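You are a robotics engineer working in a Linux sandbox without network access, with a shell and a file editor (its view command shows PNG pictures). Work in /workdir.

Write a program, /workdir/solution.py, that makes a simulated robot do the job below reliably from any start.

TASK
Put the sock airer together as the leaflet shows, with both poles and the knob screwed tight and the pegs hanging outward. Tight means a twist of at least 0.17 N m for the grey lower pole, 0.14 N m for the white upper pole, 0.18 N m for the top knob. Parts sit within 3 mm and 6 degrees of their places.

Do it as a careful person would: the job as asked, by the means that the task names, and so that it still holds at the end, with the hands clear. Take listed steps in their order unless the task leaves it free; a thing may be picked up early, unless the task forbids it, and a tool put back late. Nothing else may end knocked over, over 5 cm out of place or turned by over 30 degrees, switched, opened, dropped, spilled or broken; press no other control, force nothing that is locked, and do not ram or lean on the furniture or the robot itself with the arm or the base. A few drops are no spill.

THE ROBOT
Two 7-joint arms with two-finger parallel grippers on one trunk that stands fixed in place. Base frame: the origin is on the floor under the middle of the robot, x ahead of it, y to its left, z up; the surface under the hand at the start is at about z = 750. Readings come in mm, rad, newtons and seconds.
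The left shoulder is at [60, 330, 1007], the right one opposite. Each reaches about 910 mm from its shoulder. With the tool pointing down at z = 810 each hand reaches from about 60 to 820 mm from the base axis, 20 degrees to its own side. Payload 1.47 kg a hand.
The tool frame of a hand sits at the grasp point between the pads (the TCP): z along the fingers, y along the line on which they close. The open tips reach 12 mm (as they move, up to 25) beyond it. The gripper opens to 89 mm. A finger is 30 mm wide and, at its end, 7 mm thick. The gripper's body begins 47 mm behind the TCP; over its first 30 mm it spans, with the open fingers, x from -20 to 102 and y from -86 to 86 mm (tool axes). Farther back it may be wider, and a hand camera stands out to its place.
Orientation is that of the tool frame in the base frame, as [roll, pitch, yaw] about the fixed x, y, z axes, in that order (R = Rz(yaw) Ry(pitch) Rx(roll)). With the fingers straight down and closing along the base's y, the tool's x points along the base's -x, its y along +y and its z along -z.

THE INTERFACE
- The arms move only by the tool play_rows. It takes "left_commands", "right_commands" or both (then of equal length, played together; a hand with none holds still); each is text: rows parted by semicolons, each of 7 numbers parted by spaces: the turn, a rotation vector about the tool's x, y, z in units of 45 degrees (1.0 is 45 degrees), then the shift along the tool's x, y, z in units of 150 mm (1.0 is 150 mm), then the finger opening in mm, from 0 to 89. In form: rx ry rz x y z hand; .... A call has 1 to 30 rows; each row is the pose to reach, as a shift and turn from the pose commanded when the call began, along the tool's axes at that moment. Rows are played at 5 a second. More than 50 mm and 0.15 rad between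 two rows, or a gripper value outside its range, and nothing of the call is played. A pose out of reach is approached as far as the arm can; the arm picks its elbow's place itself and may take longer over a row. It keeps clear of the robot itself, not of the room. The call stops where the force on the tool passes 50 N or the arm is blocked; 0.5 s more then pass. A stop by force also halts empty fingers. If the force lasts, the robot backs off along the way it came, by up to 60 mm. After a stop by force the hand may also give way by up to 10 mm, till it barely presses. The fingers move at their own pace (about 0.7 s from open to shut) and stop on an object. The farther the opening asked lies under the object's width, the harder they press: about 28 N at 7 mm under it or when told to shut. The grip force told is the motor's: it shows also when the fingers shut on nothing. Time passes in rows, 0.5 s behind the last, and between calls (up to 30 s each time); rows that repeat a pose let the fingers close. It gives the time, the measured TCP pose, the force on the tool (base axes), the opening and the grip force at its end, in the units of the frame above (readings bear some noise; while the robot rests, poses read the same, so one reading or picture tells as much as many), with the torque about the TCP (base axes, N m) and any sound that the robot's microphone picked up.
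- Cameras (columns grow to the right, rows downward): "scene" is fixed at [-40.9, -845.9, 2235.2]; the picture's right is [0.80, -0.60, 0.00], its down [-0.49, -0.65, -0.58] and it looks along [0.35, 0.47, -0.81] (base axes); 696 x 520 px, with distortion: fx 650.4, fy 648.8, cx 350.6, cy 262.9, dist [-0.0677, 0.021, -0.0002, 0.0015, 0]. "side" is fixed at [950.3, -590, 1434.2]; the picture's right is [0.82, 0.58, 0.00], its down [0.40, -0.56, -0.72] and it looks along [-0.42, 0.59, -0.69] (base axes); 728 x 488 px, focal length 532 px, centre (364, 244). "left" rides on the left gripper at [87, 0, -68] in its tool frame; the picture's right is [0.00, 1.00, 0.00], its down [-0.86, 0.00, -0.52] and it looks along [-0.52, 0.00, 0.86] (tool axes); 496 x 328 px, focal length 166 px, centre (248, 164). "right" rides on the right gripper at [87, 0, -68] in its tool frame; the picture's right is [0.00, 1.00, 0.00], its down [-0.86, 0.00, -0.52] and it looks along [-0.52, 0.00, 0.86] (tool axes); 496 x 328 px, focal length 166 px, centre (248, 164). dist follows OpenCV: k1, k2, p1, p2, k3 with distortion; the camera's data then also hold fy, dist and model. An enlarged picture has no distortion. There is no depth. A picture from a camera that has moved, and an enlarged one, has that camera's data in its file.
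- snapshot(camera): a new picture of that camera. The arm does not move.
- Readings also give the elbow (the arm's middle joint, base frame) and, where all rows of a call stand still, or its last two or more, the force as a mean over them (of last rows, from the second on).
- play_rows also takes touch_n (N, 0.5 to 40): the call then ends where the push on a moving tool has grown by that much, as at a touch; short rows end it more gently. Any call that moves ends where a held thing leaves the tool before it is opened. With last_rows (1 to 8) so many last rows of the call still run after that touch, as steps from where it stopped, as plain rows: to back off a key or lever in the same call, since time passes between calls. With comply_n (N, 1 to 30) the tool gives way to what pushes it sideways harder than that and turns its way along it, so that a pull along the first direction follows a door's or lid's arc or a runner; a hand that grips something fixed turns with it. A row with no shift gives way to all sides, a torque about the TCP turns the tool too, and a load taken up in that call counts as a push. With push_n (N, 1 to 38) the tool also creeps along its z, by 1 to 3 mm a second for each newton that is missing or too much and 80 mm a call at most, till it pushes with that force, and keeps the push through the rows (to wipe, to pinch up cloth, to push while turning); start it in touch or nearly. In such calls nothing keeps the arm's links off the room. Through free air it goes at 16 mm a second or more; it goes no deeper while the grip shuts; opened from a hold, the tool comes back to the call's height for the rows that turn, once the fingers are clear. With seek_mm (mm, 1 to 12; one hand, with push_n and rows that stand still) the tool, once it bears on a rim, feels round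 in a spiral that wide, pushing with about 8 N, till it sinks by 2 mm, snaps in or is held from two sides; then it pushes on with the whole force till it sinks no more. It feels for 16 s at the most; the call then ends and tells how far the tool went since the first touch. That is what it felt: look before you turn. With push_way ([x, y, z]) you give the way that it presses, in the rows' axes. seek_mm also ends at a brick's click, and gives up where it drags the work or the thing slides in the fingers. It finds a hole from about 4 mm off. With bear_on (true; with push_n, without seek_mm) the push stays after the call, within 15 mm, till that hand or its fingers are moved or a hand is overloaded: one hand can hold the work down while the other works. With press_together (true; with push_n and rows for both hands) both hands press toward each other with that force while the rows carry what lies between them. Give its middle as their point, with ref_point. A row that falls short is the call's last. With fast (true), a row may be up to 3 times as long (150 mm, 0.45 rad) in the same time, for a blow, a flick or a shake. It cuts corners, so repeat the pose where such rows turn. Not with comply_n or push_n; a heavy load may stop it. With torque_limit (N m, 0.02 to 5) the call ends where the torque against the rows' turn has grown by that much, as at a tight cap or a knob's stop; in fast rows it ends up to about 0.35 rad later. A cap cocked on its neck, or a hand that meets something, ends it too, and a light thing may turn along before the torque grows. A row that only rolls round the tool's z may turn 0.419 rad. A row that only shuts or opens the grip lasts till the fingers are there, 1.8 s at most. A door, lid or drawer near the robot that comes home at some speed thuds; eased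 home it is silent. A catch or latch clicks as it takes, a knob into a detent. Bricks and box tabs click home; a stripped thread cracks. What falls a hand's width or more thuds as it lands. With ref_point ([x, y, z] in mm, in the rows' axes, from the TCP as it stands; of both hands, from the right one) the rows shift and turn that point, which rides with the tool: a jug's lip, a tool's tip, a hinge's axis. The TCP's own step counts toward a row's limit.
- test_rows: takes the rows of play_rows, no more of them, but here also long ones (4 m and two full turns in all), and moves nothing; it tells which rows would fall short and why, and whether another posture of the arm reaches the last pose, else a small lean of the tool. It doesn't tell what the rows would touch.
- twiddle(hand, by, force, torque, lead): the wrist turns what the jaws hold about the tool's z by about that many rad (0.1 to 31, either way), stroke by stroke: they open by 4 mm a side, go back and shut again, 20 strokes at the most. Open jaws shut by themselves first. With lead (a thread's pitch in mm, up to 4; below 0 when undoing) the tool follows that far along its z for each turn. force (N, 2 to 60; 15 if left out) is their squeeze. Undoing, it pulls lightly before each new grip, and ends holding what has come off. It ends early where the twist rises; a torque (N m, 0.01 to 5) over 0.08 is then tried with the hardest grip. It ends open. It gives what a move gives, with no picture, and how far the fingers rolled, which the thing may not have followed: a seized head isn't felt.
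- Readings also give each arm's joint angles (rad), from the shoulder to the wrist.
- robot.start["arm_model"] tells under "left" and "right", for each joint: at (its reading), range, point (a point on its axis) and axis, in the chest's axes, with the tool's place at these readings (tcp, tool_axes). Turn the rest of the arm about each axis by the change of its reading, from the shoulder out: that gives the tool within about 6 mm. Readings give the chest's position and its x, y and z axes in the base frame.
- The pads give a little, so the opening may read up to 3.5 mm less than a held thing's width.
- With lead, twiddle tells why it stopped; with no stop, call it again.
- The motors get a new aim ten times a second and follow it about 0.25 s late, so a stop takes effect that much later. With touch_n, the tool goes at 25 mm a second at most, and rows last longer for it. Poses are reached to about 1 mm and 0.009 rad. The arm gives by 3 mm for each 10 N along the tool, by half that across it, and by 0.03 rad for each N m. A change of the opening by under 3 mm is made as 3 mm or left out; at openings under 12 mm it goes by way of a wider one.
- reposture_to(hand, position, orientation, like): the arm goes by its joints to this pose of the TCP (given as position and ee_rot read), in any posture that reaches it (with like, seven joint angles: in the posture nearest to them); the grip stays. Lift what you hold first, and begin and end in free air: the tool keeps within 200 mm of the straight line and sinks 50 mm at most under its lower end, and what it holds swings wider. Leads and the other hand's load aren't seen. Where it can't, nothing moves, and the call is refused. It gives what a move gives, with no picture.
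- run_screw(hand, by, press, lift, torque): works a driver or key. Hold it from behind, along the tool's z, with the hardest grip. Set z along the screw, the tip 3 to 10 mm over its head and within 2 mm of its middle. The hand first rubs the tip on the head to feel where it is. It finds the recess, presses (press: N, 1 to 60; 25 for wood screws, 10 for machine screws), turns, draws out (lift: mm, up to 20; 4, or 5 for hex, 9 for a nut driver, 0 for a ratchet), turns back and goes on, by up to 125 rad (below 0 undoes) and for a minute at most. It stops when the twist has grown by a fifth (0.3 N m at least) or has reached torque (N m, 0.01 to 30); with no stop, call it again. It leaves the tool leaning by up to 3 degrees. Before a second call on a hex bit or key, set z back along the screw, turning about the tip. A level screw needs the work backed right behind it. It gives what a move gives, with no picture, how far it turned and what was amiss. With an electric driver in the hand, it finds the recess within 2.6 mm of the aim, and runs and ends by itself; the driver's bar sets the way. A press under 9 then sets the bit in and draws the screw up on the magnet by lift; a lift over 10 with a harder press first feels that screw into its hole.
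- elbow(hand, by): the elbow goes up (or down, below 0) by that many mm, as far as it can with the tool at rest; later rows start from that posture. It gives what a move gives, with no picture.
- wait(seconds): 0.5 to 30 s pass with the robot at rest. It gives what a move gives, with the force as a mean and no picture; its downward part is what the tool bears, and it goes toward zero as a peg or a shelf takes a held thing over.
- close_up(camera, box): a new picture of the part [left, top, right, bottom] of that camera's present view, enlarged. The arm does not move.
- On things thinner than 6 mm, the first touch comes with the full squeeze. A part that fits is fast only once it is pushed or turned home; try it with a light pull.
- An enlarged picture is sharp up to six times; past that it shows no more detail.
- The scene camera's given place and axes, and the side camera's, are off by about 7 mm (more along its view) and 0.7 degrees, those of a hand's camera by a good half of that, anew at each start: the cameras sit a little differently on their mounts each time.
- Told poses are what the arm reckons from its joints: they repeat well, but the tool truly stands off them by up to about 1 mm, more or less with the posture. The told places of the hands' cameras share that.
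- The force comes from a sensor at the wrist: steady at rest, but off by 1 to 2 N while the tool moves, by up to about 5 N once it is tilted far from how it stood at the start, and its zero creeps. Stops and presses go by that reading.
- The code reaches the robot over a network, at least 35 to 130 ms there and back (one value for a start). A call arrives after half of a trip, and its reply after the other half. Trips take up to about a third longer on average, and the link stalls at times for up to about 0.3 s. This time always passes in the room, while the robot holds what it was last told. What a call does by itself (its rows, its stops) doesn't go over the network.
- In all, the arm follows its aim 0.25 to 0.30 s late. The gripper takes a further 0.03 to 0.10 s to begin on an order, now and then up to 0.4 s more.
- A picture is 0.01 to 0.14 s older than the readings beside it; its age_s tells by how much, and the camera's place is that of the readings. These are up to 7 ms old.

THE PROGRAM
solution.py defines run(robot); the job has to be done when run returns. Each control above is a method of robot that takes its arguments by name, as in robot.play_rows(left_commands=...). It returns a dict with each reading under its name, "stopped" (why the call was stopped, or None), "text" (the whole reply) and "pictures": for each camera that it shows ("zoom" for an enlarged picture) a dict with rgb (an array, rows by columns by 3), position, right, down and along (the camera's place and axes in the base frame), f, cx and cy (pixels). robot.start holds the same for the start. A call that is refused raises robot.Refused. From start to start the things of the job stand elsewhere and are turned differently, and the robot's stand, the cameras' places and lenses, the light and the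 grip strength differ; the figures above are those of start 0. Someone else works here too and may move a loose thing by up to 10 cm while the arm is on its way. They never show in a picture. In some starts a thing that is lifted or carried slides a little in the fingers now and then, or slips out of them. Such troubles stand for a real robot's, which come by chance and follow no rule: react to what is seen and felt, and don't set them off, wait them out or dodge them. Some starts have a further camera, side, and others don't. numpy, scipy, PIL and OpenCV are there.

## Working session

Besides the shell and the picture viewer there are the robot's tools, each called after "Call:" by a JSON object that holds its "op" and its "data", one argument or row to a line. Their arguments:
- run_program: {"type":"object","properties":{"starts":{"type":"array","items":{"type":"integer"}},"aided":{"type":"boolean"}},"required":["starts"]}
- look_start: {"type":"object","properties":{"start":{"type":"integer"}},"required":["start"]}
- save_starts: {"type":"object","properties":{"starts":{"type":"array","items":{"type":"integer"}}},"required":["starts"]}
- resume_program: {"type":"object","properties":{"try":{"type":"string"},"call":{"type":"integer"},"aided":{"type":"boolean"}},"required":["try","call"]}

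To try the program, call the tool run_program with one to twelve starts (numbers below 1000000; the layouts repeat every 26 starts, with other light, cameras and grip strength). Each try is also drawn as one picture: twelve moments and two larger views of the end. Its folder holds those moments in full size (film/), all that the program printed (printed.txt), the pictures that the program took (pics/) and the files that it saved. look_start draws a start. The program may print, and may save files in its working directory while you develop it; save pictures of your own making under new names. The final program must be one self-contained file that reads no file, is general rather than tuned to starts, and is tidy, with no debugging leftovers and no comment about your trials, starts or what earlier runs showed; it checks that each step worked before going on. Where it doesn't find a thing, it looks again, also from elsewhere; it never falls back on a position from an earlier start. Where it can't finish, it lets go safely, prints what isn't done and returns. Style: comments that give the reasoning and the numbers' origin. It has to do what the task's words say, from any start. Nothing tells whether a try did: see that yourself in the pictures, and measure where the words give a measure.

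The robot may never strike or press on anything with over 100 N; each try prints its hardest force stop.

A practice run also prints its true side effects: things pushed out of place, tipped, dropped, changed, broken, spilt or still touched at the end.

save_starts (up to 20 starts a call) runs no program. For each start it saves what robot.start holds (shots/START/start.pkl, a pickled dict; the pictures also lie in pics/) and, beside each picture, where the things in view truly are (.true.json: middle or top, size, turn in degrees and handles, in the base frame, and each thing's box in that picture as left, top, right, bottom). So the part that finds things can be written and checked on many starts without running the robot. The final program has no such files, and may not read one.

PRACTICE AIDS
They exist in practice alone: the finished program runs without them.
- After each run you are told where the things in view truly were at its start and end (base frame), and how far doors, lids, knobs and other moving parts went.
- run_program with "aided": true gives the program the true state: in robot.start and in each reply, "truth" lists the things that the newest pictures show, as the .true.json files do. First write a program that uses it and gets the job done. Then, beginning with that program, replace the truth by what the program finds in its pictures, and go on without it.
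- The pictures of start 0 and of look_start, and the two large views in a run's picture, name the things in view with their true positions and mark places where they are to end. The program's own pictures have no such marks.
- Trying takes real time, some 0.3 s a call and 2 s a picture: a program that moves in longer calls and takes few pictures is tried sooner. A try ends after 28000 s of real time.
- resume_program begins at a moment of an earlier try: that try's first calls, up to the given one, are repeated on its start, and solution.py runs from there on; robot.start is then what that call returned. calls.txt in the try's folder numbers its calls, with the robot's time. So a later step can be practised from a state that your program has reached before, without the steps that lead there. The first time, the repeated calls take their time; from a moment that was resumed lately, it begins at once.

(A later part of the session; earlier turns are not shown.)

View /workdir/pics/a.png

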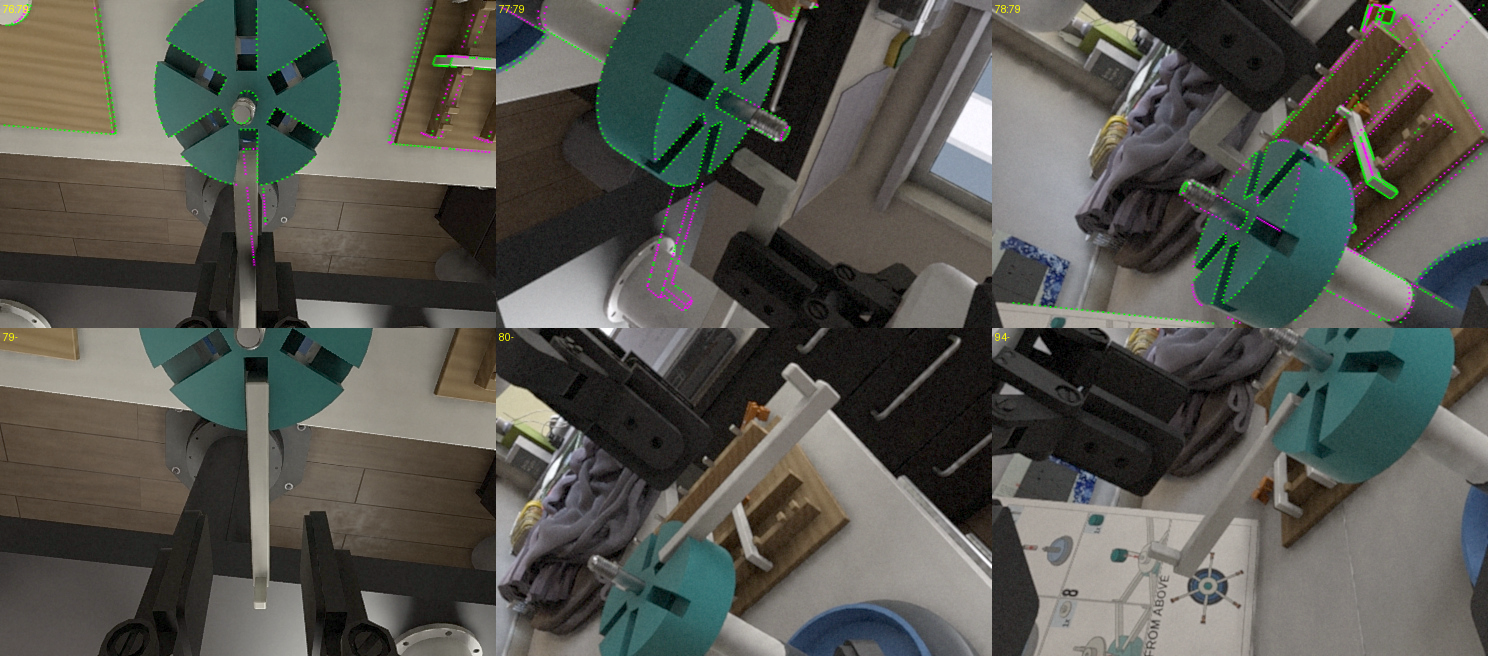

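```bash
cd /workdir && wc -l src/*.py dev/*.py && cat src/z_job.py
```

```text
   299 src/a_geom.py
   120 src/b_shapes.py
   318 src/c_vision.py
   192 src/d_robot.py
   166 src/e_scene.py
    80 src/f_grasps.py
   206 src/g_survey.py
   179 src/h_handle.py
   343 src/z_job.py
    43 dev/base0.py
    42 dev/debug.py
     9 dev/ed.py
    38 dev/kin0.py
   109 dev/mock.py
    30 dev/resume.py
     5 dev/st.py
    46 dev/t.py
    91 dev/tools.py
    26 dev/x1.py
    29 dev/x2.py
    31 dev/x3.py
    58 dev/xlib.py
  2460 total
# ----------------------------------------------------------------------------------------
# The job.
# ----------------------------------------------------------------------------------------
class Step:
    """A step of the leaflet: parts of a shape go down over depth mm onto a base, to their seats
    in the airer's frame. Threaded parts stop short by their thread and are then twisted tight."""

    def __init__(self, shape, base, height, depth, radius=0.0, twist=0.0):
        self.shape, self.base, self.depth, self.twist = shape, base, depth, twist
        self.seats = [spin @ shift(radius, 0, height) for spin in SIXTHS[:6 if radius else 1]]


# Each height is that of the parts under it.
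STEPS = [Step(DISH, FOOT, 15.8, 18), Step(LOWER, FOOT, 19.7, 14.5, twist=0.17), Step(UPPER, LOWER, 89.7, 13, twist=0.14),
         Step(HUB, UPPER, 153.7, 58), Step(ARM, HUB, 171.7, 28, radius=22), Step(DISC, UPPER, 181.7, 30),
         Step(KNOB, UPPER, 197.7, 14, twist=0.18), Step(PEG, ARM, 181.5, 15, radius=120)]
THREAD = 9.0            # mm, at most, by which a threaded part stands proud before it is turned
TWIST_MARGIN = 0.07     # N m: the wrist's torque reading is off by up to 0.03
PASS_COST = 1.5         # what passing a part to the other hand counts, against an awkward grasp


class Job(Handling):
    def __init__(self, robot):
        super().__init__(robot)
        self.seats = {}         # where each fitted part belongs

    # -- getting ready --
    def survey(self):
        self.loose = []
        self.find_fixtures()
        self.calibrate()
        self.seats[self.fitted[0]] = np.eye(4)
        self.take_stock(self.left, [DISH, HUB, DISC, KNOB, LOWER, UPPER])
        self.take_stock(self.right, [ARM, PEG])
        self.fixtures = [body for body in self.fixtures if body.shape is not UNSURVEYED]

    def site(self):
        """Where the foot is best drawn to: both hands have to reach over the whole airer, whose
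        arms should not roof over the parts that are needed after them."""
        now = self.airer.T[:3, 3]
        front = self.rack.T[0, 3] - 195 + 75 + 10       # the table's edge lies 195 mm before the rack's middle
        later = [body.middle[:2] for body in self.loose if body.shape in (DISC, KNOB, ARM, PEG)]

        def cost(spot):
            far = sum(max(0, norm(spot[:2] - hand.chain.points[1, :2]) - 530) for hand in self.hands)
            return far + 2 * max([0] + [195 - norm(spot[:2] - part) for part in later]) + 0.2 * norm(spot - now)

        spots = lattice((front, now[1] - 60, TABLE_Z), (max(front, now[0]), now[1] + 60, TABLE_Z), 10).reshape(-1, 3)
        for spot in sorted([now, *spots], key=cost):
            way = [Body(FOOT, pose(place)) for place in np.linspace(spot, now, 6, endpoint=False)]
            if spot is now or all(foot.gap(body, 15) > 12 for foot in way for body in self.fixtures + self.loose):
                return spot

    def draw_foot(self):
        """Slides the foot to its site. It is too heavy to lift; a pad pushes its stud, which lies
        loosely between the fingers, so that the hand may lean for reach."""
        for _ in range(3):
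            foot, way = self.fitted[0], self.site() - self.airer.T[:3, 3]
            note("DRAW", way)  #DEV
            if norm(way) < 25:
                return
            hands = self.hands[::1 if foot.middle[1] > 0 else -1]
            for lean, hand, k in itertools.product((0, 0.17, 0.3), hands, (1, -1)):
                approach = apply(turn(lean * unit(cross(foot.middle - hand.chain.points[1], Z))), -Z)
                T = frame_zy(apply(foot.world, (20 + 18 * lean) * Z) - tip_of(20) * approach, approach, k * way)
                access = self.access(hand, T, 12, [-HOVER * approach, way, way / 2], foot)
                if access:
                    break
            else:
                raise Trouble("the foot is out of reach")
            hand.fingers(20)
            self.travel(hand, T @ shift(z=-HOVER), access[1])
            before = foot.middle
            if self.refit_airer([hand.look(before, 85)]) and norm(foot.middle - before) < 4:
                if not hand.line(T, 4, touch_n=TOUCH):
                    hand.line(pose(way + 8 * unit(way)) @ T, 5, touch_n=25)     # 6 mm of play, and the arm gives 2
                    hand.line(pose(-5 * unit(way)) @ hand.T)
                    self.airer.T = shift(*(hand.T - T)[:2, 3]) @ self.airer.T
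                hand.line(hand.T @ shift(z=-HOVER), 10)
            self.find_airer()
        raise Trouble("the foot does not follow the hand")

    # -- fetching a part --
    def free_seats(self, step):
        return [seat for seat in step.seats if not any(self.seats[body] is seat for body in self.fitted)]

    def fitting(self, hand, grasp, step):
        """A free seat that the hand reaches with that grasp, the farthest first: the seat, the
        tool's pose there, the opening and the joints above it; or None."""
        shoulder = hand.chain.points[1]
        options = [(seat, self.airer.T @ seat @ spin @ grasp.T)
                   for seat in self.free_seats(step) * grasp.final for spin in spins_of(step.shape)]

        def cost(option):
            outward = apply(self.airer.T, option[0][:3, 3]) - shoulder
            return angle(option[1][:2, 0], outward[:2]) / 2 - 3 * option[1][:2, 2] @ unit(outward[:2]) - norm(outward) / 30

        for seat, T in sorted(options, key=cost):
            if access := self.access(hand, T, grasp.width, [(step.depth + 30) * Z, -HOVER * T[:3, 2]], need=0.5):
                return seat, T, *access
        return None

    def planner(self, step):
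        """Gives plan(hand, grasp, passes): the next move on the way from that grasp to a seat
        with just so many passes from hand to hand, or None."""
        firm = sorted(grasps_of(step.shape), key=lambda grasp: grasp.cost + angle(grasp.T[:3, 2], -Z) * grasp.final)
        firm = [grasp for grasp in firm if step.shape is not PEG or grasp.cost < 0.7]

        @functools.cache
        def plan(hand, grasp, passes):
            if not passes:
                return self.fitting(hand, grasp, step)
            for taken in firm:
                if norm(taken.pads - grasp.pads) > 25 * (step.shape is PEG) and plan(hand.other, taken, passes - 1):
                    for spin in spins_of(step.shape)[::2]:
                        if meeting := self.meeting(hand, grasp, taken.spun(spin)):
                            return taken.spun(spin), *meeting
            return None

        return plan

    def take(self, step, plan):
        """Picks up the part of that step that is easiest to bring to a seat."""
        if not any(body.shape is step.shape for body in self.loose):
            self.search(step.shape)
        parts = sorted((body for body in self.loose if body.shape is step.shape),
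                       key=lambda body: norm(body.middle - self.airer.T[:3, 3]))
        for body in parts:
            options = [(cost + PASS_COST * passes, passes, *pick) for cost, *pick in self.picks(body) for passes in range(3)]
            accesses = {}
            for _, passes, hand, grasp, T in sorted(options, key=lambda option: option[0]):
                if passes or grasp.final:
                    if id(T) not in accesses:
                        accesses[id(T)] = self.access(hand, T, grasp.width, [-HOVER * T[:3, 2], HOVER * Z], body)
                    if accesses[id(T)] and plan(hand, grasp, passes):
                        return self.pick(hand, body, grasp, T, *accesses[id(T)])
            note("no grasp", body, len(accesses), sum(map(bool, accesses.values())))  #DEV
        for body in parts:
            self.lose(body)
        raise Trouble(f"there is no getting at the {step.shape.name}")

    def fetch(self, step):
        """Gets a part of that step into a hand that can fit it; gives the hand and the fitting."""
        if not any(hand.held for hand in self.hands):
            self.take(step, self.planner(step))
        for _ in range(4):
            hand, plan = self.left if self.left.held else self.right, self.planner(step)
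            grasp = Grasp(inv(hand.held.T), hand.width, final=hand.grasp.final)
            if fitting := plan(hand, grasp, 0):
                return hand, *fitting
            passing = plan(hand, grasp, 1) or plan(hand, grasp, 2)
            if not passing:
                break
            self.hand_over(hand, *passing)
        self.set_down(self.left if self.left.held else self.right)
        raise Trouble(f"the {step.shape.name} cannot be fitted as it is held")

    # -- fitting it --
    def base_of(self, step, seat):
        return min((body for body in self.fitted if body.shape is step.base),
                   key=lambda body: norm(body.middle - apply(self.airer.T, seat[:3, 3])))

    def place_of(self, step, seat, body):
        """Where a part belongs, going by its base as that was measured. A round part keeps its turn."""
        base = self.base_of(step, seat)
        place = base.world @ inv(self.seats[base]) @ seat
        if len(step.seats) > 1:
            return place
        return pose(place[:3, 3]) @ swing(body.world[:3, 2], place[:3, 2]) @ pose(R=body.world[:3, :3])

    def line_up(self, hand, step, seat):
        """Measures the held part and its base in the same pictures, so that the errors of the
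        arms' readings cancel, and gives the tool's pose with the part seated."""
        body, base = hand.held, self.base_of(step, seat)
        point = apply(self.airer.T @ seat, step.depth * Z)
        radius = max(55, body.shape.radius + 10)
        views = [hand.look(point, radius)]
        views += self.look_round(hand.other, point, radius, 2, 230, [body, *self.fitted], leans=(45, 58, 70))
        if not self.refit_airer(views):
            self.travel(hand, hand.home)
            self.find_airer()
            raise Trouble("the airer is not where it was")
        before = body.T  #DEV
        if self.measure(body, views) < DOUBTFUL:
            raise Trouble(f"the {body.shape.name} has shifted in the fingers")
        free = {view.station: STATION_SLACK for view in views[1:]}
        free |= {body: (0.1, 3), self.airer: (1e-4, 1e-4, 0.02, 2, 2, 0.5), base: (0.015 if len(step.seats) > 1 else 0.002, 0.3)}
        near = [other for other in self.fitted if other is base or other.distance(point[None], 99)[0] < 60]
        fit([body, *near], views, free, (2, 1.5, 1, 0.7, 0.7), self.fitted)
        note("lined up", len(views), body.quality, inv(before) @ body.T, "base", base.quality, inv(self.seats[base]) @ base.T, self.airer.T[2, 3])  #DEV
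        return self.place_of(step, seat, body) @ inv(body.T)

    def insert(self, hand, step, T):
        """Lowers the held part to T by feel; if it lands on a rim, it feels round for the way in."""
        def proud():
            return hand.T[2, 3] - T[2, 3] - THREAD * bool(step.twist)

        hand.trim(shift(z=step.depth + 3) @ T, step=3, touch_n=TOUCH)
        hand.line(shift(z=-6) @ hand.aim, 1, touch_n=3) or hand.line(shift(z=-step.depth) @ hand.aim, 2, touch_n=4)
        note("proud", (hand.T - T)[:3, 3])  #DEV
        down = (-hand.T[2, :3]).tolist()
        if proud() > 1.5:
            hand.play([hand.aim] * 2, push_n=6, seek_mm=2.5, push_way=down)
            note("proud after seek", (hand.T - T)[:3, 3])  #DEV
        if proud() > 2.5 or hand.width < 1.5:
            hand.line(shift(z=T[2, 3] + step.depth + 20 - hand.T[2, 3]) @ hand.T, 4, touch_n=12)
            raise Trouble(f"the {step.shape.name} does not go down")

    def inspect(self, hand, step, body):
        """Measures a part on the airer: how far it stands over its place, beside it, and turned."""
        seat = self.seats[body]
        place = self.place_of(step, seat, body)
        point, radius = apply(place, body.shape.middle), max(55, body.shape.radius + 15)
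        views = [view for view in (hand.look(point, radius), hand.other.look(point, radius)) if view]
        for again in (False, True):
            if again:
                views += self.look_round(hand, point, radius, 2, but=self.fitted, leans=(45, 58))
            others = self.fitted
            self.fitted = [other for other in others if other is not body]
            self.refit_airer(views, [body])
            self.fitted = others
            place = self.place_of(step, seat, body)
            starts = [shift(z=z) @ place @ shake for shake in shakes_of(body.shape)[:6] for z in (0, 5, 10, step.depth)]
            if self.measure(body, views, [inv(self.airer.T) @ T for T in starts]) > LIKELY:
                break
        off = inv(self.place_of(step, seat, body)) @ body.world
        note("INSPECT", body, off, "z %.1f" % body.T[2, 3])  #DEV
        if body.quality < DOUBTFUL:
            self.lose(body)
            raise Trouble(f"the {step.shape.name} is not on the airer")
        return off[2, 3], norm(off[:2, 3]), norm(turn_of(off))

    def take_off(self, body, why):
        """Counts a badly fitted part as loose, to be picked up anew."""
        self.fitted.remove(body)
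        body.ride_on(None)
        self.loose.append(body)
        raise Trouble(f"the {body.shape.name} {why}")

    def fit_part(self, step):
        hand, seat, T, opening, q = self.fetch(step)
        body = hand.held
        note("FIT", hand.side, step.shape.name, seat[:3, 3], T)  #DEV
        self.travel(hand, shift(z=step.depth + 30) @ T, q)
        for _ in range(3):
            if hand.line(shift(z=step.depth + 9) @ T, 5, touch_n=TOUCH):
                hand.line(shift(z=8) @ hand.T)
            guess, T = T, self.line_up(hand, step, seat)
            if apart(guess, T)[0] < 6 and apart(guess, T)[1] < 0.1:
                break
        self.insert(hand, step, T)
        self.let_go(hand, opening, self.airer)
        self.fitted.append(body)
        self.seats[body] = seat
        over, beside, turned = self.inspect(hand, step, body)
        if over > 2 + THREAD * bool(step.twist) or beside > 2.5 or turned > (8 if step.twist else 5.5) * DEG:
            self.take_off(body, "does not sit in its place")
        if body.shape is HUB:       # the airer's frame turns with its slots
            body.ride_on(None)
            self.airer.T = pose(self.airer.T[:3, 3]) @ turn(heading(body.T) * Z)
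            body.ride_on(self.airer)

    def tighten(self, step):
        """Screws a part down from straight above till the twist is reached, and sees that it is down."""
        body = next(body for body in self.fitted if body.shape is step.shape)
        grasp = grasps_of(step.shape)[0]
        axis = apply(body.world, grasp.pads)
        options = [(hand, shift(*axis[:2], body.world[2, 3]) @ spin @ grasp.T)
                   for hand in sorted(self.hands, key=lambda hand: norm(hand.T[:3, 3] - axis))
                   for spin in sorted(spins_of(step.shape), key=lambda spin: -(spin @ grasp.T)[0, 0])]
        for hand, T in options:
            if access := self.access(hand, T, grasp.width, [HOVER * Z], body, need=0.5):
                break
        else:
            raise Trouble(f"the {step.shape.name} is out of reach")
        hand.fingers(access[0])
        self.travel(hand, shift(z=HOVER) @ T, access[1])
        tight, stopped = False, hand.line(T, 4, touch_n=TOUCH)
        for _ in range(4):
            if not stopped:
                reply = hand.call("twiddle", hand=hand.side, by=18, force=20, torque=step.twist + TWIST_MARGIN, lead=1.25)
                tight = "rose to the torque" in reply["text"]
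                stopped = reply["stopped"] or "stopped:" in reply["text"]
        self.let_go(hand, access[0])
        over, _, _ = self.inspect(hand, step, body)
        if not tight or over > 2:
            raise Trouble(f"the {step.shape.name} is not screwed tight")

    # -- the whole --
    def recover(self):
        """After trouble: sees what the hands still hold, and how."""
        for hand in self.hands:
            if hand.held:
                hand.fingers(0)
                if hand.width < 1.5:
                    self.lose(hand.held)
                else:
                    self.check_held(hand)

    def persist(self, action, *arguments, attempts=6):
        for attempt in range(attempts):
            try:
                if attempt:
                    self.recover()
                return action(*arguments)
            except Trouble as trouble:
                note("TROUBLE", trouble)  #DEV
                if attempt == attempts - 1:
                    raise

    def assemble(self):
        self.persist(self.survey)
        checkpoint(self, "survey")  #DEV
        self.persist(self.draw_foot)
        self.build()

    def build(self):
        for step in STEPS:
            while self.free_seats(step):
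                checkpoint(self, step.shape.name[:4] + str(len(self.free_seats(step))))  #DEV
                self.persist(self.fit_part, step)
                if step.twist:
                    checkpoint(self, step.shape.name[:4] + "t")  #DEV
                    self.persist(self.tighten, step)
        checkpoint(self, "end")  #DEV

    def leave(self):
        for hand in self.hands:
            if hand.held:
                self.set_down(hand)
        for hand in self.hands:
            self.travel(hand, hand.home)


def run(robot):
    job = Job(robot)
    globals()["_SCENE"] = job  #DEV
    try:
        job.assemble()
        print("The airer is put together.")
    except Trouble as trouble:
        print("Not done:", trouble)
    job.leave()
```

```bash
cd /workdir && cat src/a_geom.py src/b_shapes.py
```

```text
import functools
import itertools
import math

import cv2
import numpy as np
from scipy.spatial.transform import Rotation

cv2.setNumThreads(1)

# ----------------------------------------------------------------------------------------
# Poses: 4 x 4 matrices, in mm.
# ----------------------------------------------------------------------------------------
DEG = np.pi / 180
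X, Y, Z = np.eye(3)


def pose(p=(0, 0, 0), R=None):
    T = np.eye(4)
    T[:3, 3] = p
    if R is not None:
        T[:3, :3] = R
    return T


def shift(x=0.0, y=0.0, z=0.0):
    return pose((x, y, z))


def turn(vector):
    return pose(R=cv2.Rodrigues(np.asarray(vector, float))[0])


def turn_of(T):
    return Rotation.from_matrix(T[:3, :3]).as_rotvec()


def inv(T):
    return pose(-T[:3, :3].T @ T[:3, 3], T[:3, :3].T)


def apply(T, points):
    return np.asarray(points, float) @ T[:3, :3].T + T[:3, 3]


def norm(v):
    return np.sqrt(np.sum(np.square(v), axis=-1))


def unit(v):
    return np.asarray(v, float) / (norm(v)[..., None] + 1e-12)


def dot(a, b):
    return np.sum(a * b, axis=-1)


def cross(a, b):
    """np.cross without its overhead, which would dominate the inner loops."""
    return a[..., (1, 2, 0)] * b[..., (2, 0, 1)] - a[..., (2, 0, 1)] * b[..., (1, 2, 0)]


def angle(a, b):
    return np.arccos(np.clip(dot(unit(a), unit(b)), -1, 1))


def wrap(a, period=2 * np.pi):
    return (a + period / 2) % period - period / 2


def heading(T):
    return np.arctan2(T[1, 0], T[0, 0])


def frame_zy(p, z, y):
    """The pose at p with that z axis, and with its y axis as near to y as can be."""
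    z = unit(z)
    x = unit(cross(np.asarray(y, float), z))
    return pose(p, np.column_stack([x, cross(z, x), z]))


def swing(a, b):
    """The shortest turn that takes direction a to direction b."""
    return turn(unit(cross(a, b) + 1e-9 * X) * angle(a, b))


def about(point, T):
    """The turn T, made about that point."""
    return pose(point) @ T @ pose(-np.asarray(point))


def between(A, B, share):
    T = A @ turn(turn_of(inv(A) @ B) * share)
    T[:3, 3] += (B[:3, 3] - A[:3, 3]) * share
    return T


def apart(A, B):
    """Distance and angle between two poses."""
    return math.dist(A[:3, 3], B[:3, 3]), math.acos(min(1, max(-1, (np.vdot(A[:3, :3], B[:3, :3]) - 1) / 2)))


def ramp(v, low, high):
    return np.clip((v - low) / (high - low), 0, 1)


def circle(n):
    a = (np.arange(n) + 0.5) * 2 * np.pi / n
    return np.column_stack([np.cos(a), np.sin(a), np.zeros(n)])


# ----------------------------------------------------------------------------------------
# Shapes: convex blocks (for hiding and clearance) and points along edges (for measuring).
# ----------------------------------------------------------------------------------------
class Shape:
    def __init__(self, name, tint=None, step=2.0):
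        self.name, self.tint, self.step = name, tint, step
        self.blocks = []    # (corners, face normals, face offsets)
        self.tubes = []     # (radius, z0, z1) of round sides, whose outline depends on the view
        self.edges = []     # rows of point, tangent, the two faces' normals, radius of rounding

    def edge(self, points, tangent, face1, face2, rounding=0.0):
        points, tangent, face1, face2 = np.broadcast_arrays(points, tangent, face1, face2)
        core = points - rounding * (face1 + face2) / (1 + dot(face1, face2))[:, None]
        self.edges.append(np.column_stack([core, tangent, face1, face2, np.full(len(core), rounding)]))
        return self

    def line(self, a, b, face1, face2, rounding=0.0):
        a, b = np.asarray(a, float), np.asarray(b, float)
        length, n = norm(b - a), int(norm(b - a) / self.step + 0.71)
        along = rounding + (np.arange(n) + 0.5) / max(n, 1) * (length - 2 * rounding)
        return self.edge(a + along[:, None] * unit(b - a), unit(b - a), face1, face2, rounding)

    def ring(self, radius, z, up, out=1, rounding=0.0):
        """A circular edge between a face that looks up or down and one that looks out or in."""
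        way = circle(max(16, 4 * int(radius / self.step + 0.71)))
        return self.edge(way * radius + z * Z, cross(Z, way), up * Z, out * way, rounding)

    def prism(self, outline, low, high, T=np.eye(4), rounding=0.0, edges=True):
        """A convex outline, counter-clockwise in T's x and y, drawn out along T's z."""
        outline, up = np.asarray(outline, float), T[:3, 2]
        under, over = (apply(T, np.column_stack([outline, np.full(len(outline), z)])) for z in (low, high))
        sides = unit(cross(np.roll(under, -1, 0) - under, up))
        self.blocks.append((np.vstack([under, over]), np.vstack([sides, up, -up]),
                            np.r_[dot(sides, under), up @ over[0], -up @ under[0]]))
        for i in range(len(outline) if edges else 0):
            self.line(under[i - 1], under[i], sides[i - 1], -up, rounding)
            self.line(over[i - 1], over[i], sides[i - 1], up, rounding)
            if sides[i - 1] @ sides[i] < 0.8:
                self.line(under[i], over[i], sides[i - 1], sides[i], rounding)
        return self

    def box(self, x0, x1, y0, y1, z0, z1, **more):
        (x0, x1), (y0, y1) = sorted((x0, x1)), sorted((y0, y1))
        return self.prism([(x0, y0), (x1, y0), (x1, y1), (x0, y1)], z0, z1, **more)

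    def tube(self, radius, z0, z1, rounding=0.0):
        self.tubes.append((radius, z0 + rounding, z1 - rounding))
        return self.ring(radius, z0, -1, 1, rounding).ring(radius, z1, 1, 1, rounding)

    def drum(self, radius, z0, z1, rounding=0.0):
        outline = circle(8 if radius < 6 else 12 if radius < 20 else 24)[:, :2] * radius
        return self.prism(outline, z0, z1, edges=False).tube(radius, z0, z1, rounding)

    def join(self):
        """Drops those of the edges so far that lie on or in another block, as they do not show."""
        e = self.done().table
        sharp = e[:, :3] + e[:, 12:] * (e[:, 6:9] + e[:, 9:12]) / (1 + dot(e[:, 6:9], e[:, 9:12]))[:, None]
        for a, b in ((e[:, 6:9], e[:, 9:12]), (e[:, 9:12], e[:, 6:9])):
            sharp[self.distance(sharp + 0.15 * a - 0.1 * b) <= 0] = np.nan
        self.edges = [e[~np.isnan(sharp[:, 0])]]
        return self.done()

    def done(self):
        self.corners = np.vstack([b[0] for b in self.blocks])
        self.normals = np.vstack([b[1] for b in self.blocks]).astype(np.float32)
        self.offsets = np.concatenate([b[2] for b in self.blocks]).astype(np.float32)
        self.firsts = np.cumsum([0] + [len(b[2]) for b in self.blocks[:-1]])
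        self.low, self.high = self.corners.min(0), self.corners.max(0)
        self.middle = (self.low + self.high) / 2
        self.radius = norm(self.corners - self.middle).max()
        self.table = np.vstack(self.edges + [np.empty((0, 13))])
        return self

    def wire(self):
        """Points along all the blocks' edges: where convex blocks meet, an edge of one is in the other."""
        points = []
        for corners, _, _ in self.blocks:
            under, over = np.split(corners, 2)
            for a, b in (*zip(under, over), *zip(under, np.roll(under, 1, 0)), *zip(over, np.roll(over, 1, 0))):
                points.append(np.linspace(a, b, int(norm(b - a) / (2 * self.step)) + 2))
        return np.unique(np.vstack(points).round(2), axis=0)

    def distance(self, points):
        """Distance of points from the shape, below 0 inside; too short, if anything, at corners."""
        if not len(points):
            return np.empty(0)
        over = self.normals @ points.T.astype(np.float32) - self.offsets[:, None]
        return np.maximum.reduceat(over, self.firsts).min(0)

    def entry(self, eye, points, until=1.0, grow=0.0):
        """At what share of their way the rays from eye to points enter the shape; until, if not by then."""
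        gap = (self.offsets + grow - self.normals @ eye).astype(np.float32)[:, None]
        rate = self.normals @ (points - eye).T.astype(np.float32)
        rate[rate == 0] = 1e-9
        at = gap / rate
        enter = np.maximum.reduceat(np.where(rate < 0, at, 0), self.firsts)
        leave = np.minimum.reduceat(np.where(rate > 0, at, until), self.firsts)
        return np.where(enter < leave, enter, until).min(0)

    def crosses(self, eye, points, until=1.0, grow=0.0):
        return self.entry(eye, points, until, grow) < until

    def outline(self, eye):
        """Edge points that show from eye: place, tangent, outward way, whether on the silhouette."""
        e = self.table
        core, tangent, face1, face2 = e[:, :3], e[:, 3:6], e[:, 6:9], e[:, 9:12]
        sight = unit(eye - core)
        front1, front2 = dot(face1, sight), dot(face2, sight)
        out = unit(cross(tangent, sight))
        out *= np.sign(dot(out, face1 + face2) + 1e-9)[:, None]
        contour = (front1 > 0) != (front2 > 0)
        # A crease next to a face seen nearly edge on cannot be told from the contour beside it.
        shown = (contour | (np.minimum(front1, front2) > 0.2)) & (np.abs(dot(tangent, sight)) < 0.96)
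        places = [core + e[:, 12:] * np.where(contour[:, None], out, unit(face1 + face2))]
        tangents, outs, contours, shows = [tangent], [out], [contour], [shown]
        far = max(norm(eye[:2]), 1e-6)
        for (radius, z0, z1), side in itertools.product(self.tubes, (-1, 1)):
            a = np.arctan2(eye[1], eye[0]) + side * np.arccos(min(1, radius / far))
            way, n = np.array([np.cos(a), np.sin(a), 0]), int((z1 - z0) / min(self.step, 2) + 0.71)
            places.append(way * radius + np.outer(z0 + (np.arange(n) + 0.5) * (z1 - z0) / max(n, 1), Z))
            tangents.append(np.tile(Z, (n, 1)))
            outs.append(np.tile(way, (n, 1)))
            contours.append(np.ones(n, bool))
            shows.append(np.full(n, far > radius and far > 0.2 * norm(eye)))
        places, tangents, outs, contours, shown = map(np.concatenate, (places, tangents, outs, contours, shows))
        beside = (places + 0.9 * outs * contours[:, None] + 1.5 * unit(eye - places))[shown]
        outer = contours.copy()
        outer[shown] &= ~self.crosses(eye, beside, until=9.0)
        shown[shown] = ~self.crosses(eye, beside)
        return places, tangents, outs, outer, shown


class Frame:
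    """A pose that a fit may adjust."""

    def __init__(self, T):
        self.T = np.array(T, float)


class Body(Frame):
    """A shape at a pose: in the base frame, or in that of a carrier (a hand)."""

    def __init__(self, shape, T, carrier=None):
        super().__init__(T)
        self.shape, self.carrier = shape, carrier
        self.quality = self.seen = 0.0

    @property
    def world(self):
        return self.T if self.carrier is None else self.carrier.T @ self.T

    @property
    def middle(self):
        return apply(self.world, self.shape.middle)

    @property
    def lowest(self):
        return apply(self.world, self.shape.corners)[:, 2].min()

    def ride_on(self, carrier):
        self.T, self.carrier = self.world if carrier is None else inv(carrier.T) @ self.world, carrier

    def distance(self, points, far=40.0):
        local = apply(inv(self.world), points)
        near = ((local > self.shape.low - far) & (local < self.shape.high + far)).all(1)
        d = np.full(len(local), float(far))
        d[near] = np.minimum(far, self.shape.distance(local[near]))
        return d

    def gap(self, other, far=40.0):
        if norm(self.middle - other.middle) > self.shape.radius + other.shape.radius + far:
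            return far
        return min(a.distance(apply(b.world, b.shape.wire), far).min() for a, b in ((self, other), (other, self)))

    def entry(self, eye, points, grow=1.0):
        sight, to_middle = points - eye, self.middle - eye
        nearest = sight * np.clip(sight @ to_middle / dot(sight, sight), 0, 1)[:, None]
        near, shares = norm(nearest - to_middle) < self.shape.radius + grow, np.ones(len(points), np.float32)
        if near.any():
            back = inv(self.world)
            shares[near] = self.shape.entry(apply(back, eye), apply(back, points[near]), grow=grow)
        return shares

    def hides(self, eye, points, grow=1.0):
        return self.entry(eye, points - unit(points - eye) * 4 * grow, grow) < 1


# ----------------------------------------------------------------------------------------
# The things. Their sizes were measured on enlarged pictures; a part's z is up as it is fitted.
# ----------------------------------------------------------------------------------------
TABLE_Z = 750.0
BOARD_THICK = 8.0
ACROSS = pose(R=np.column_stack([Y, Z, X]))     # for outlines drawn in y and z
SIXTHS = [turn(Z * k * 60 * DEG) for k in range(6)]


def with_stud(shape, z0, z1):
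    """An M8 stud with a chamfered end."""
    shape.prism(circle(8)[:, :2] * 4.1, z0, z1 - 1, edges=False).ring(2.95, z1, 1)
    shape.tubes.append((4.09, z0 + 1, z1 - 2))
    return shape.done()


def make_foot():
    s = Shape("foot", "dark", 3).prism(circle(24)[:, :2] * 74, 0, 13.5, edges=False)
    s.prism(circle(12)[:, :2] * 55, 13, 16, edges=False)
    return with_stud(s.ring(74.85, 0, -1, 1, 2.9).ring(74.85, 13.6, 1, 1, 1.8), 16, 34)


def make_dish():
    s = Shape("dish", "blue", 3).prism(circle(24)[:, :2] * 56, 0, 3, edges=False)
    for k in range(18):
        s.prism([(54, 0), (55.5, 0), (59.8, 18), (58, 18)], -10, 10, turn(Z * k * 20 * DEG) @ ACROSS, edges=False)
    return s.ring(56.3, 0, -1).ring(61.1, 18, 1).ring(58, 18, 1, -1).ring(4.4, 4, 1, -1).done()


def make_hub():
    s = Shape("hub", "teal").prism(circle(24)[:, :2] * 40, 0, 28, edges=False).ring(40, 0, -1).ring(4.4, 28, 1, -1)
    s.tubes.append((40, 0, 16))
    a = np.linspace(9, 51, 12) * DEG
    for T in SIXTHS:
        out, side, way = T[:3, 0], T[:3, 1], apply(T, np.column_stack([np.cos(a), np.sin(a), 0 * a]))
        s.edge(way * 40 + 28 * Z, cross(Z, way), Z, way).line(*apply(T, [(12.1, -4, 28), (12.1, 4, 28)]), Z, out)
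        for k in (-1, 1):
            s.line(*apply(T, [(13, 4.3 * k, 28), (39, 4.3 * k, 28)]), Z, -k * side)
    return s.done()


def make_arm():
    """x runs outward from the hook's middle; z is 0 on the bar's underside."""
    s = Shape("arm", "white").box(-2.9, 103.9, -4, 4, 0, 9.8, rounding=0.6)
    return s.box(-2.9, 3, -4, 4, -18, 0, rounding=0.6).box(95.1, 100.9, -2.9, 2.9, 9.8, 24.8, rounding=0.6).join()


def make_peg():
    """The origin is in the square socket's lower mouth; the clip is on the +x side."""
    s = Shape("peg", "orange", 1.5).box(-6.5, 6.5, -6.5, 6.5, 0, 15.9, rounding=0.6)
    s.box(6.5, 13, -3.8, 3.8, 5.5, 11.9, rounding=0.6)
    jaw = [(2.7, -41.3), (4.2, -39.3), (4.95, -15)]
    s.prism(jaw + [(-y, z) for y, z in jaw[::-1]], 12, 21.9, ACROSS, 0.4)
    for k in (1, -1):
        s.prism([(0.3 * k, -15), (4.95 * k, -15), (8.4 * k, 17.85), (5.85 * k, 17.85)][::k], 12, 21.9, ACROSS, 0.4)
    s.join()
    for (z, up), (u, v) in itertools.product(((0, -Z), (15.9, Z)), ((X, Y), (Y, X), (-X, Y), (-Y, X))):
        s.line(3.55 * u - 3 * v + z * Z, 3.55 * u + 3 * v + z * Z, up, -u)
    return s.done()


def make_rack():
    """The origin is under the middle of the six arms, which lie 50 mm apart and point along -y."""
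    s = Shape("rack", "wood", 4).box(-160, 160, -184, 66, 0, 8).box(-145, 145, -125, -113, 8, 54.5)
    s.box(-145, 145, 28.5, 38.5, 8, 28).box(-145, 145, -29, -19, 8, 28)
    for x in range(-125, 126, 50):
        s.box(x - 3, x + 3, -122, -116, 54.5, 69, edges=False)
        for k in (-1, 1):
            s.box(x + 5 * k, x + 11 * k, 28.5, 38.5, 28, 34, edges=False)
    return s.join()


def tip_of(opening):
    """How far the fingertips reach beyond the TCP: they swing on 55 mm links, 12 mm open, 25 at most."""
    return np.sqrt(55.0 ** 2 - (opening / 2 - 9) ** 2) - 29.9


@functools.cache
def gripper(opening, whole=True):
    """The hand in the tool frame, or its fingers alone."""
    s, y, z = Shape("hand", "dark", 2.5), opening / 2, tip_of(opening)
    for k in (1, -1):
        s.box(-16, 16, k * y, k * (y + 6.5), z - 38, z, edges=False)
        s.box(-10, 10, k * (y + 6), k * (y + 13), z - 38, z - 7, edges=False)
        links = [(y + 2, z - 37), (13, -72), (46, -90), (y + 50 - opening ** 2 / 900, z - 61 - opening / 5.5),
                 (y + 19, z - 39)]
        s.prism([(k * a, b) for a, b in links][::k], -15, 15, ACROSS, edges=False)
    if not whole:
        return s.done()
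    sideways = pose(R=np.column_stack([X, Z, -Y]))
    s.prism([(24, -47), (-24, -47), (-39, -150), (39, -150)], -51, 51, sideways, edges=False)
    s.prism([(90, -50), (70, -62), (30, -115), (36, -130), (98, -90), (110, -72)], -16, 16, sideways, edges=False)
    return s.box(-60, -30, -19, 19, -140, -83, edges=False).done()


def fingertips(opening):
    """The straight parts of the fingertips' outline, as the hand's own camera sees them."""
    s, y, z = Shape("fingertips", "dark", 1.5), opening / 2 + 0.12, tip_of(opening)
    for k in (1, -1):
        s.box(-10, 10, k * (y + 1), k * (y + 3), z - 30, z - 8, edges=False)
        s.line((-11, k * y, z - 1.25), (11, k * y, z - 1.25), Z, -k * Y)
        s.line((-14.6, k * y, z - 30), (-14.6, k * y, z - 5), -X, -k * Y)
        s.line((16, k * (y + 5.94), z - 13), (16, k * (y + 5.94), z - 5), X, k * Y)
        s.edge([(14.9, k * (y + a), z - 1.15) for a in np.linspace(2.7, 5.1, 6)], Y, X, Z)
    return s.done()


FOOT, DISH, HUB, ARM, PEG, RACK = make_foot(), make_dish(), make_hub(), make_arm(), make_peg(), make_rack()
LOWER = with_stud(Shape("grey pole", "dark").drum(12.05, 0, 70, 0.7), 70, 83)
UPPER = with_stud(Shape("white pole", "white").drum(10.9, 0, 64, 0.7), 64, 122)
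DISC = Shape("lock disc", "white").drum(34, 0, 4).drum(14, 4, 16).join().ring(4.4, 16, 1, -1).done()
KNOB = Shape("knob", "teal").drum(15.3, 0, 20).ring(4.4, 0, -1, -1).done()
BOARD = Shape("board", "wood", 5).box(-160, 160, -125, 125, 0, BOARD_THICK).done()
LEAFLET = Shape("leaflet", "white", 6).box(2, 299, -210, 210, -1, 1, T=turn(-60 * DEG * Y)).done()     # A3, on a stand
# Room to keep out of: the trolley behind the board and the laundry behind the rack, from their middles.
TROLLEY = Shape("trolley", step=20).box(150, 600, 130, 520, 0, 800, edges=False).done()
UNSURVEYED = Shape("parts not yet found", step=20).box(330, 900, -600, 600, 0, 130, edges=False).done()
LAUNDRY = Shape("laundry", step=20).box(175, 600, -700, -245, 0, 110, edges=False).done()
```

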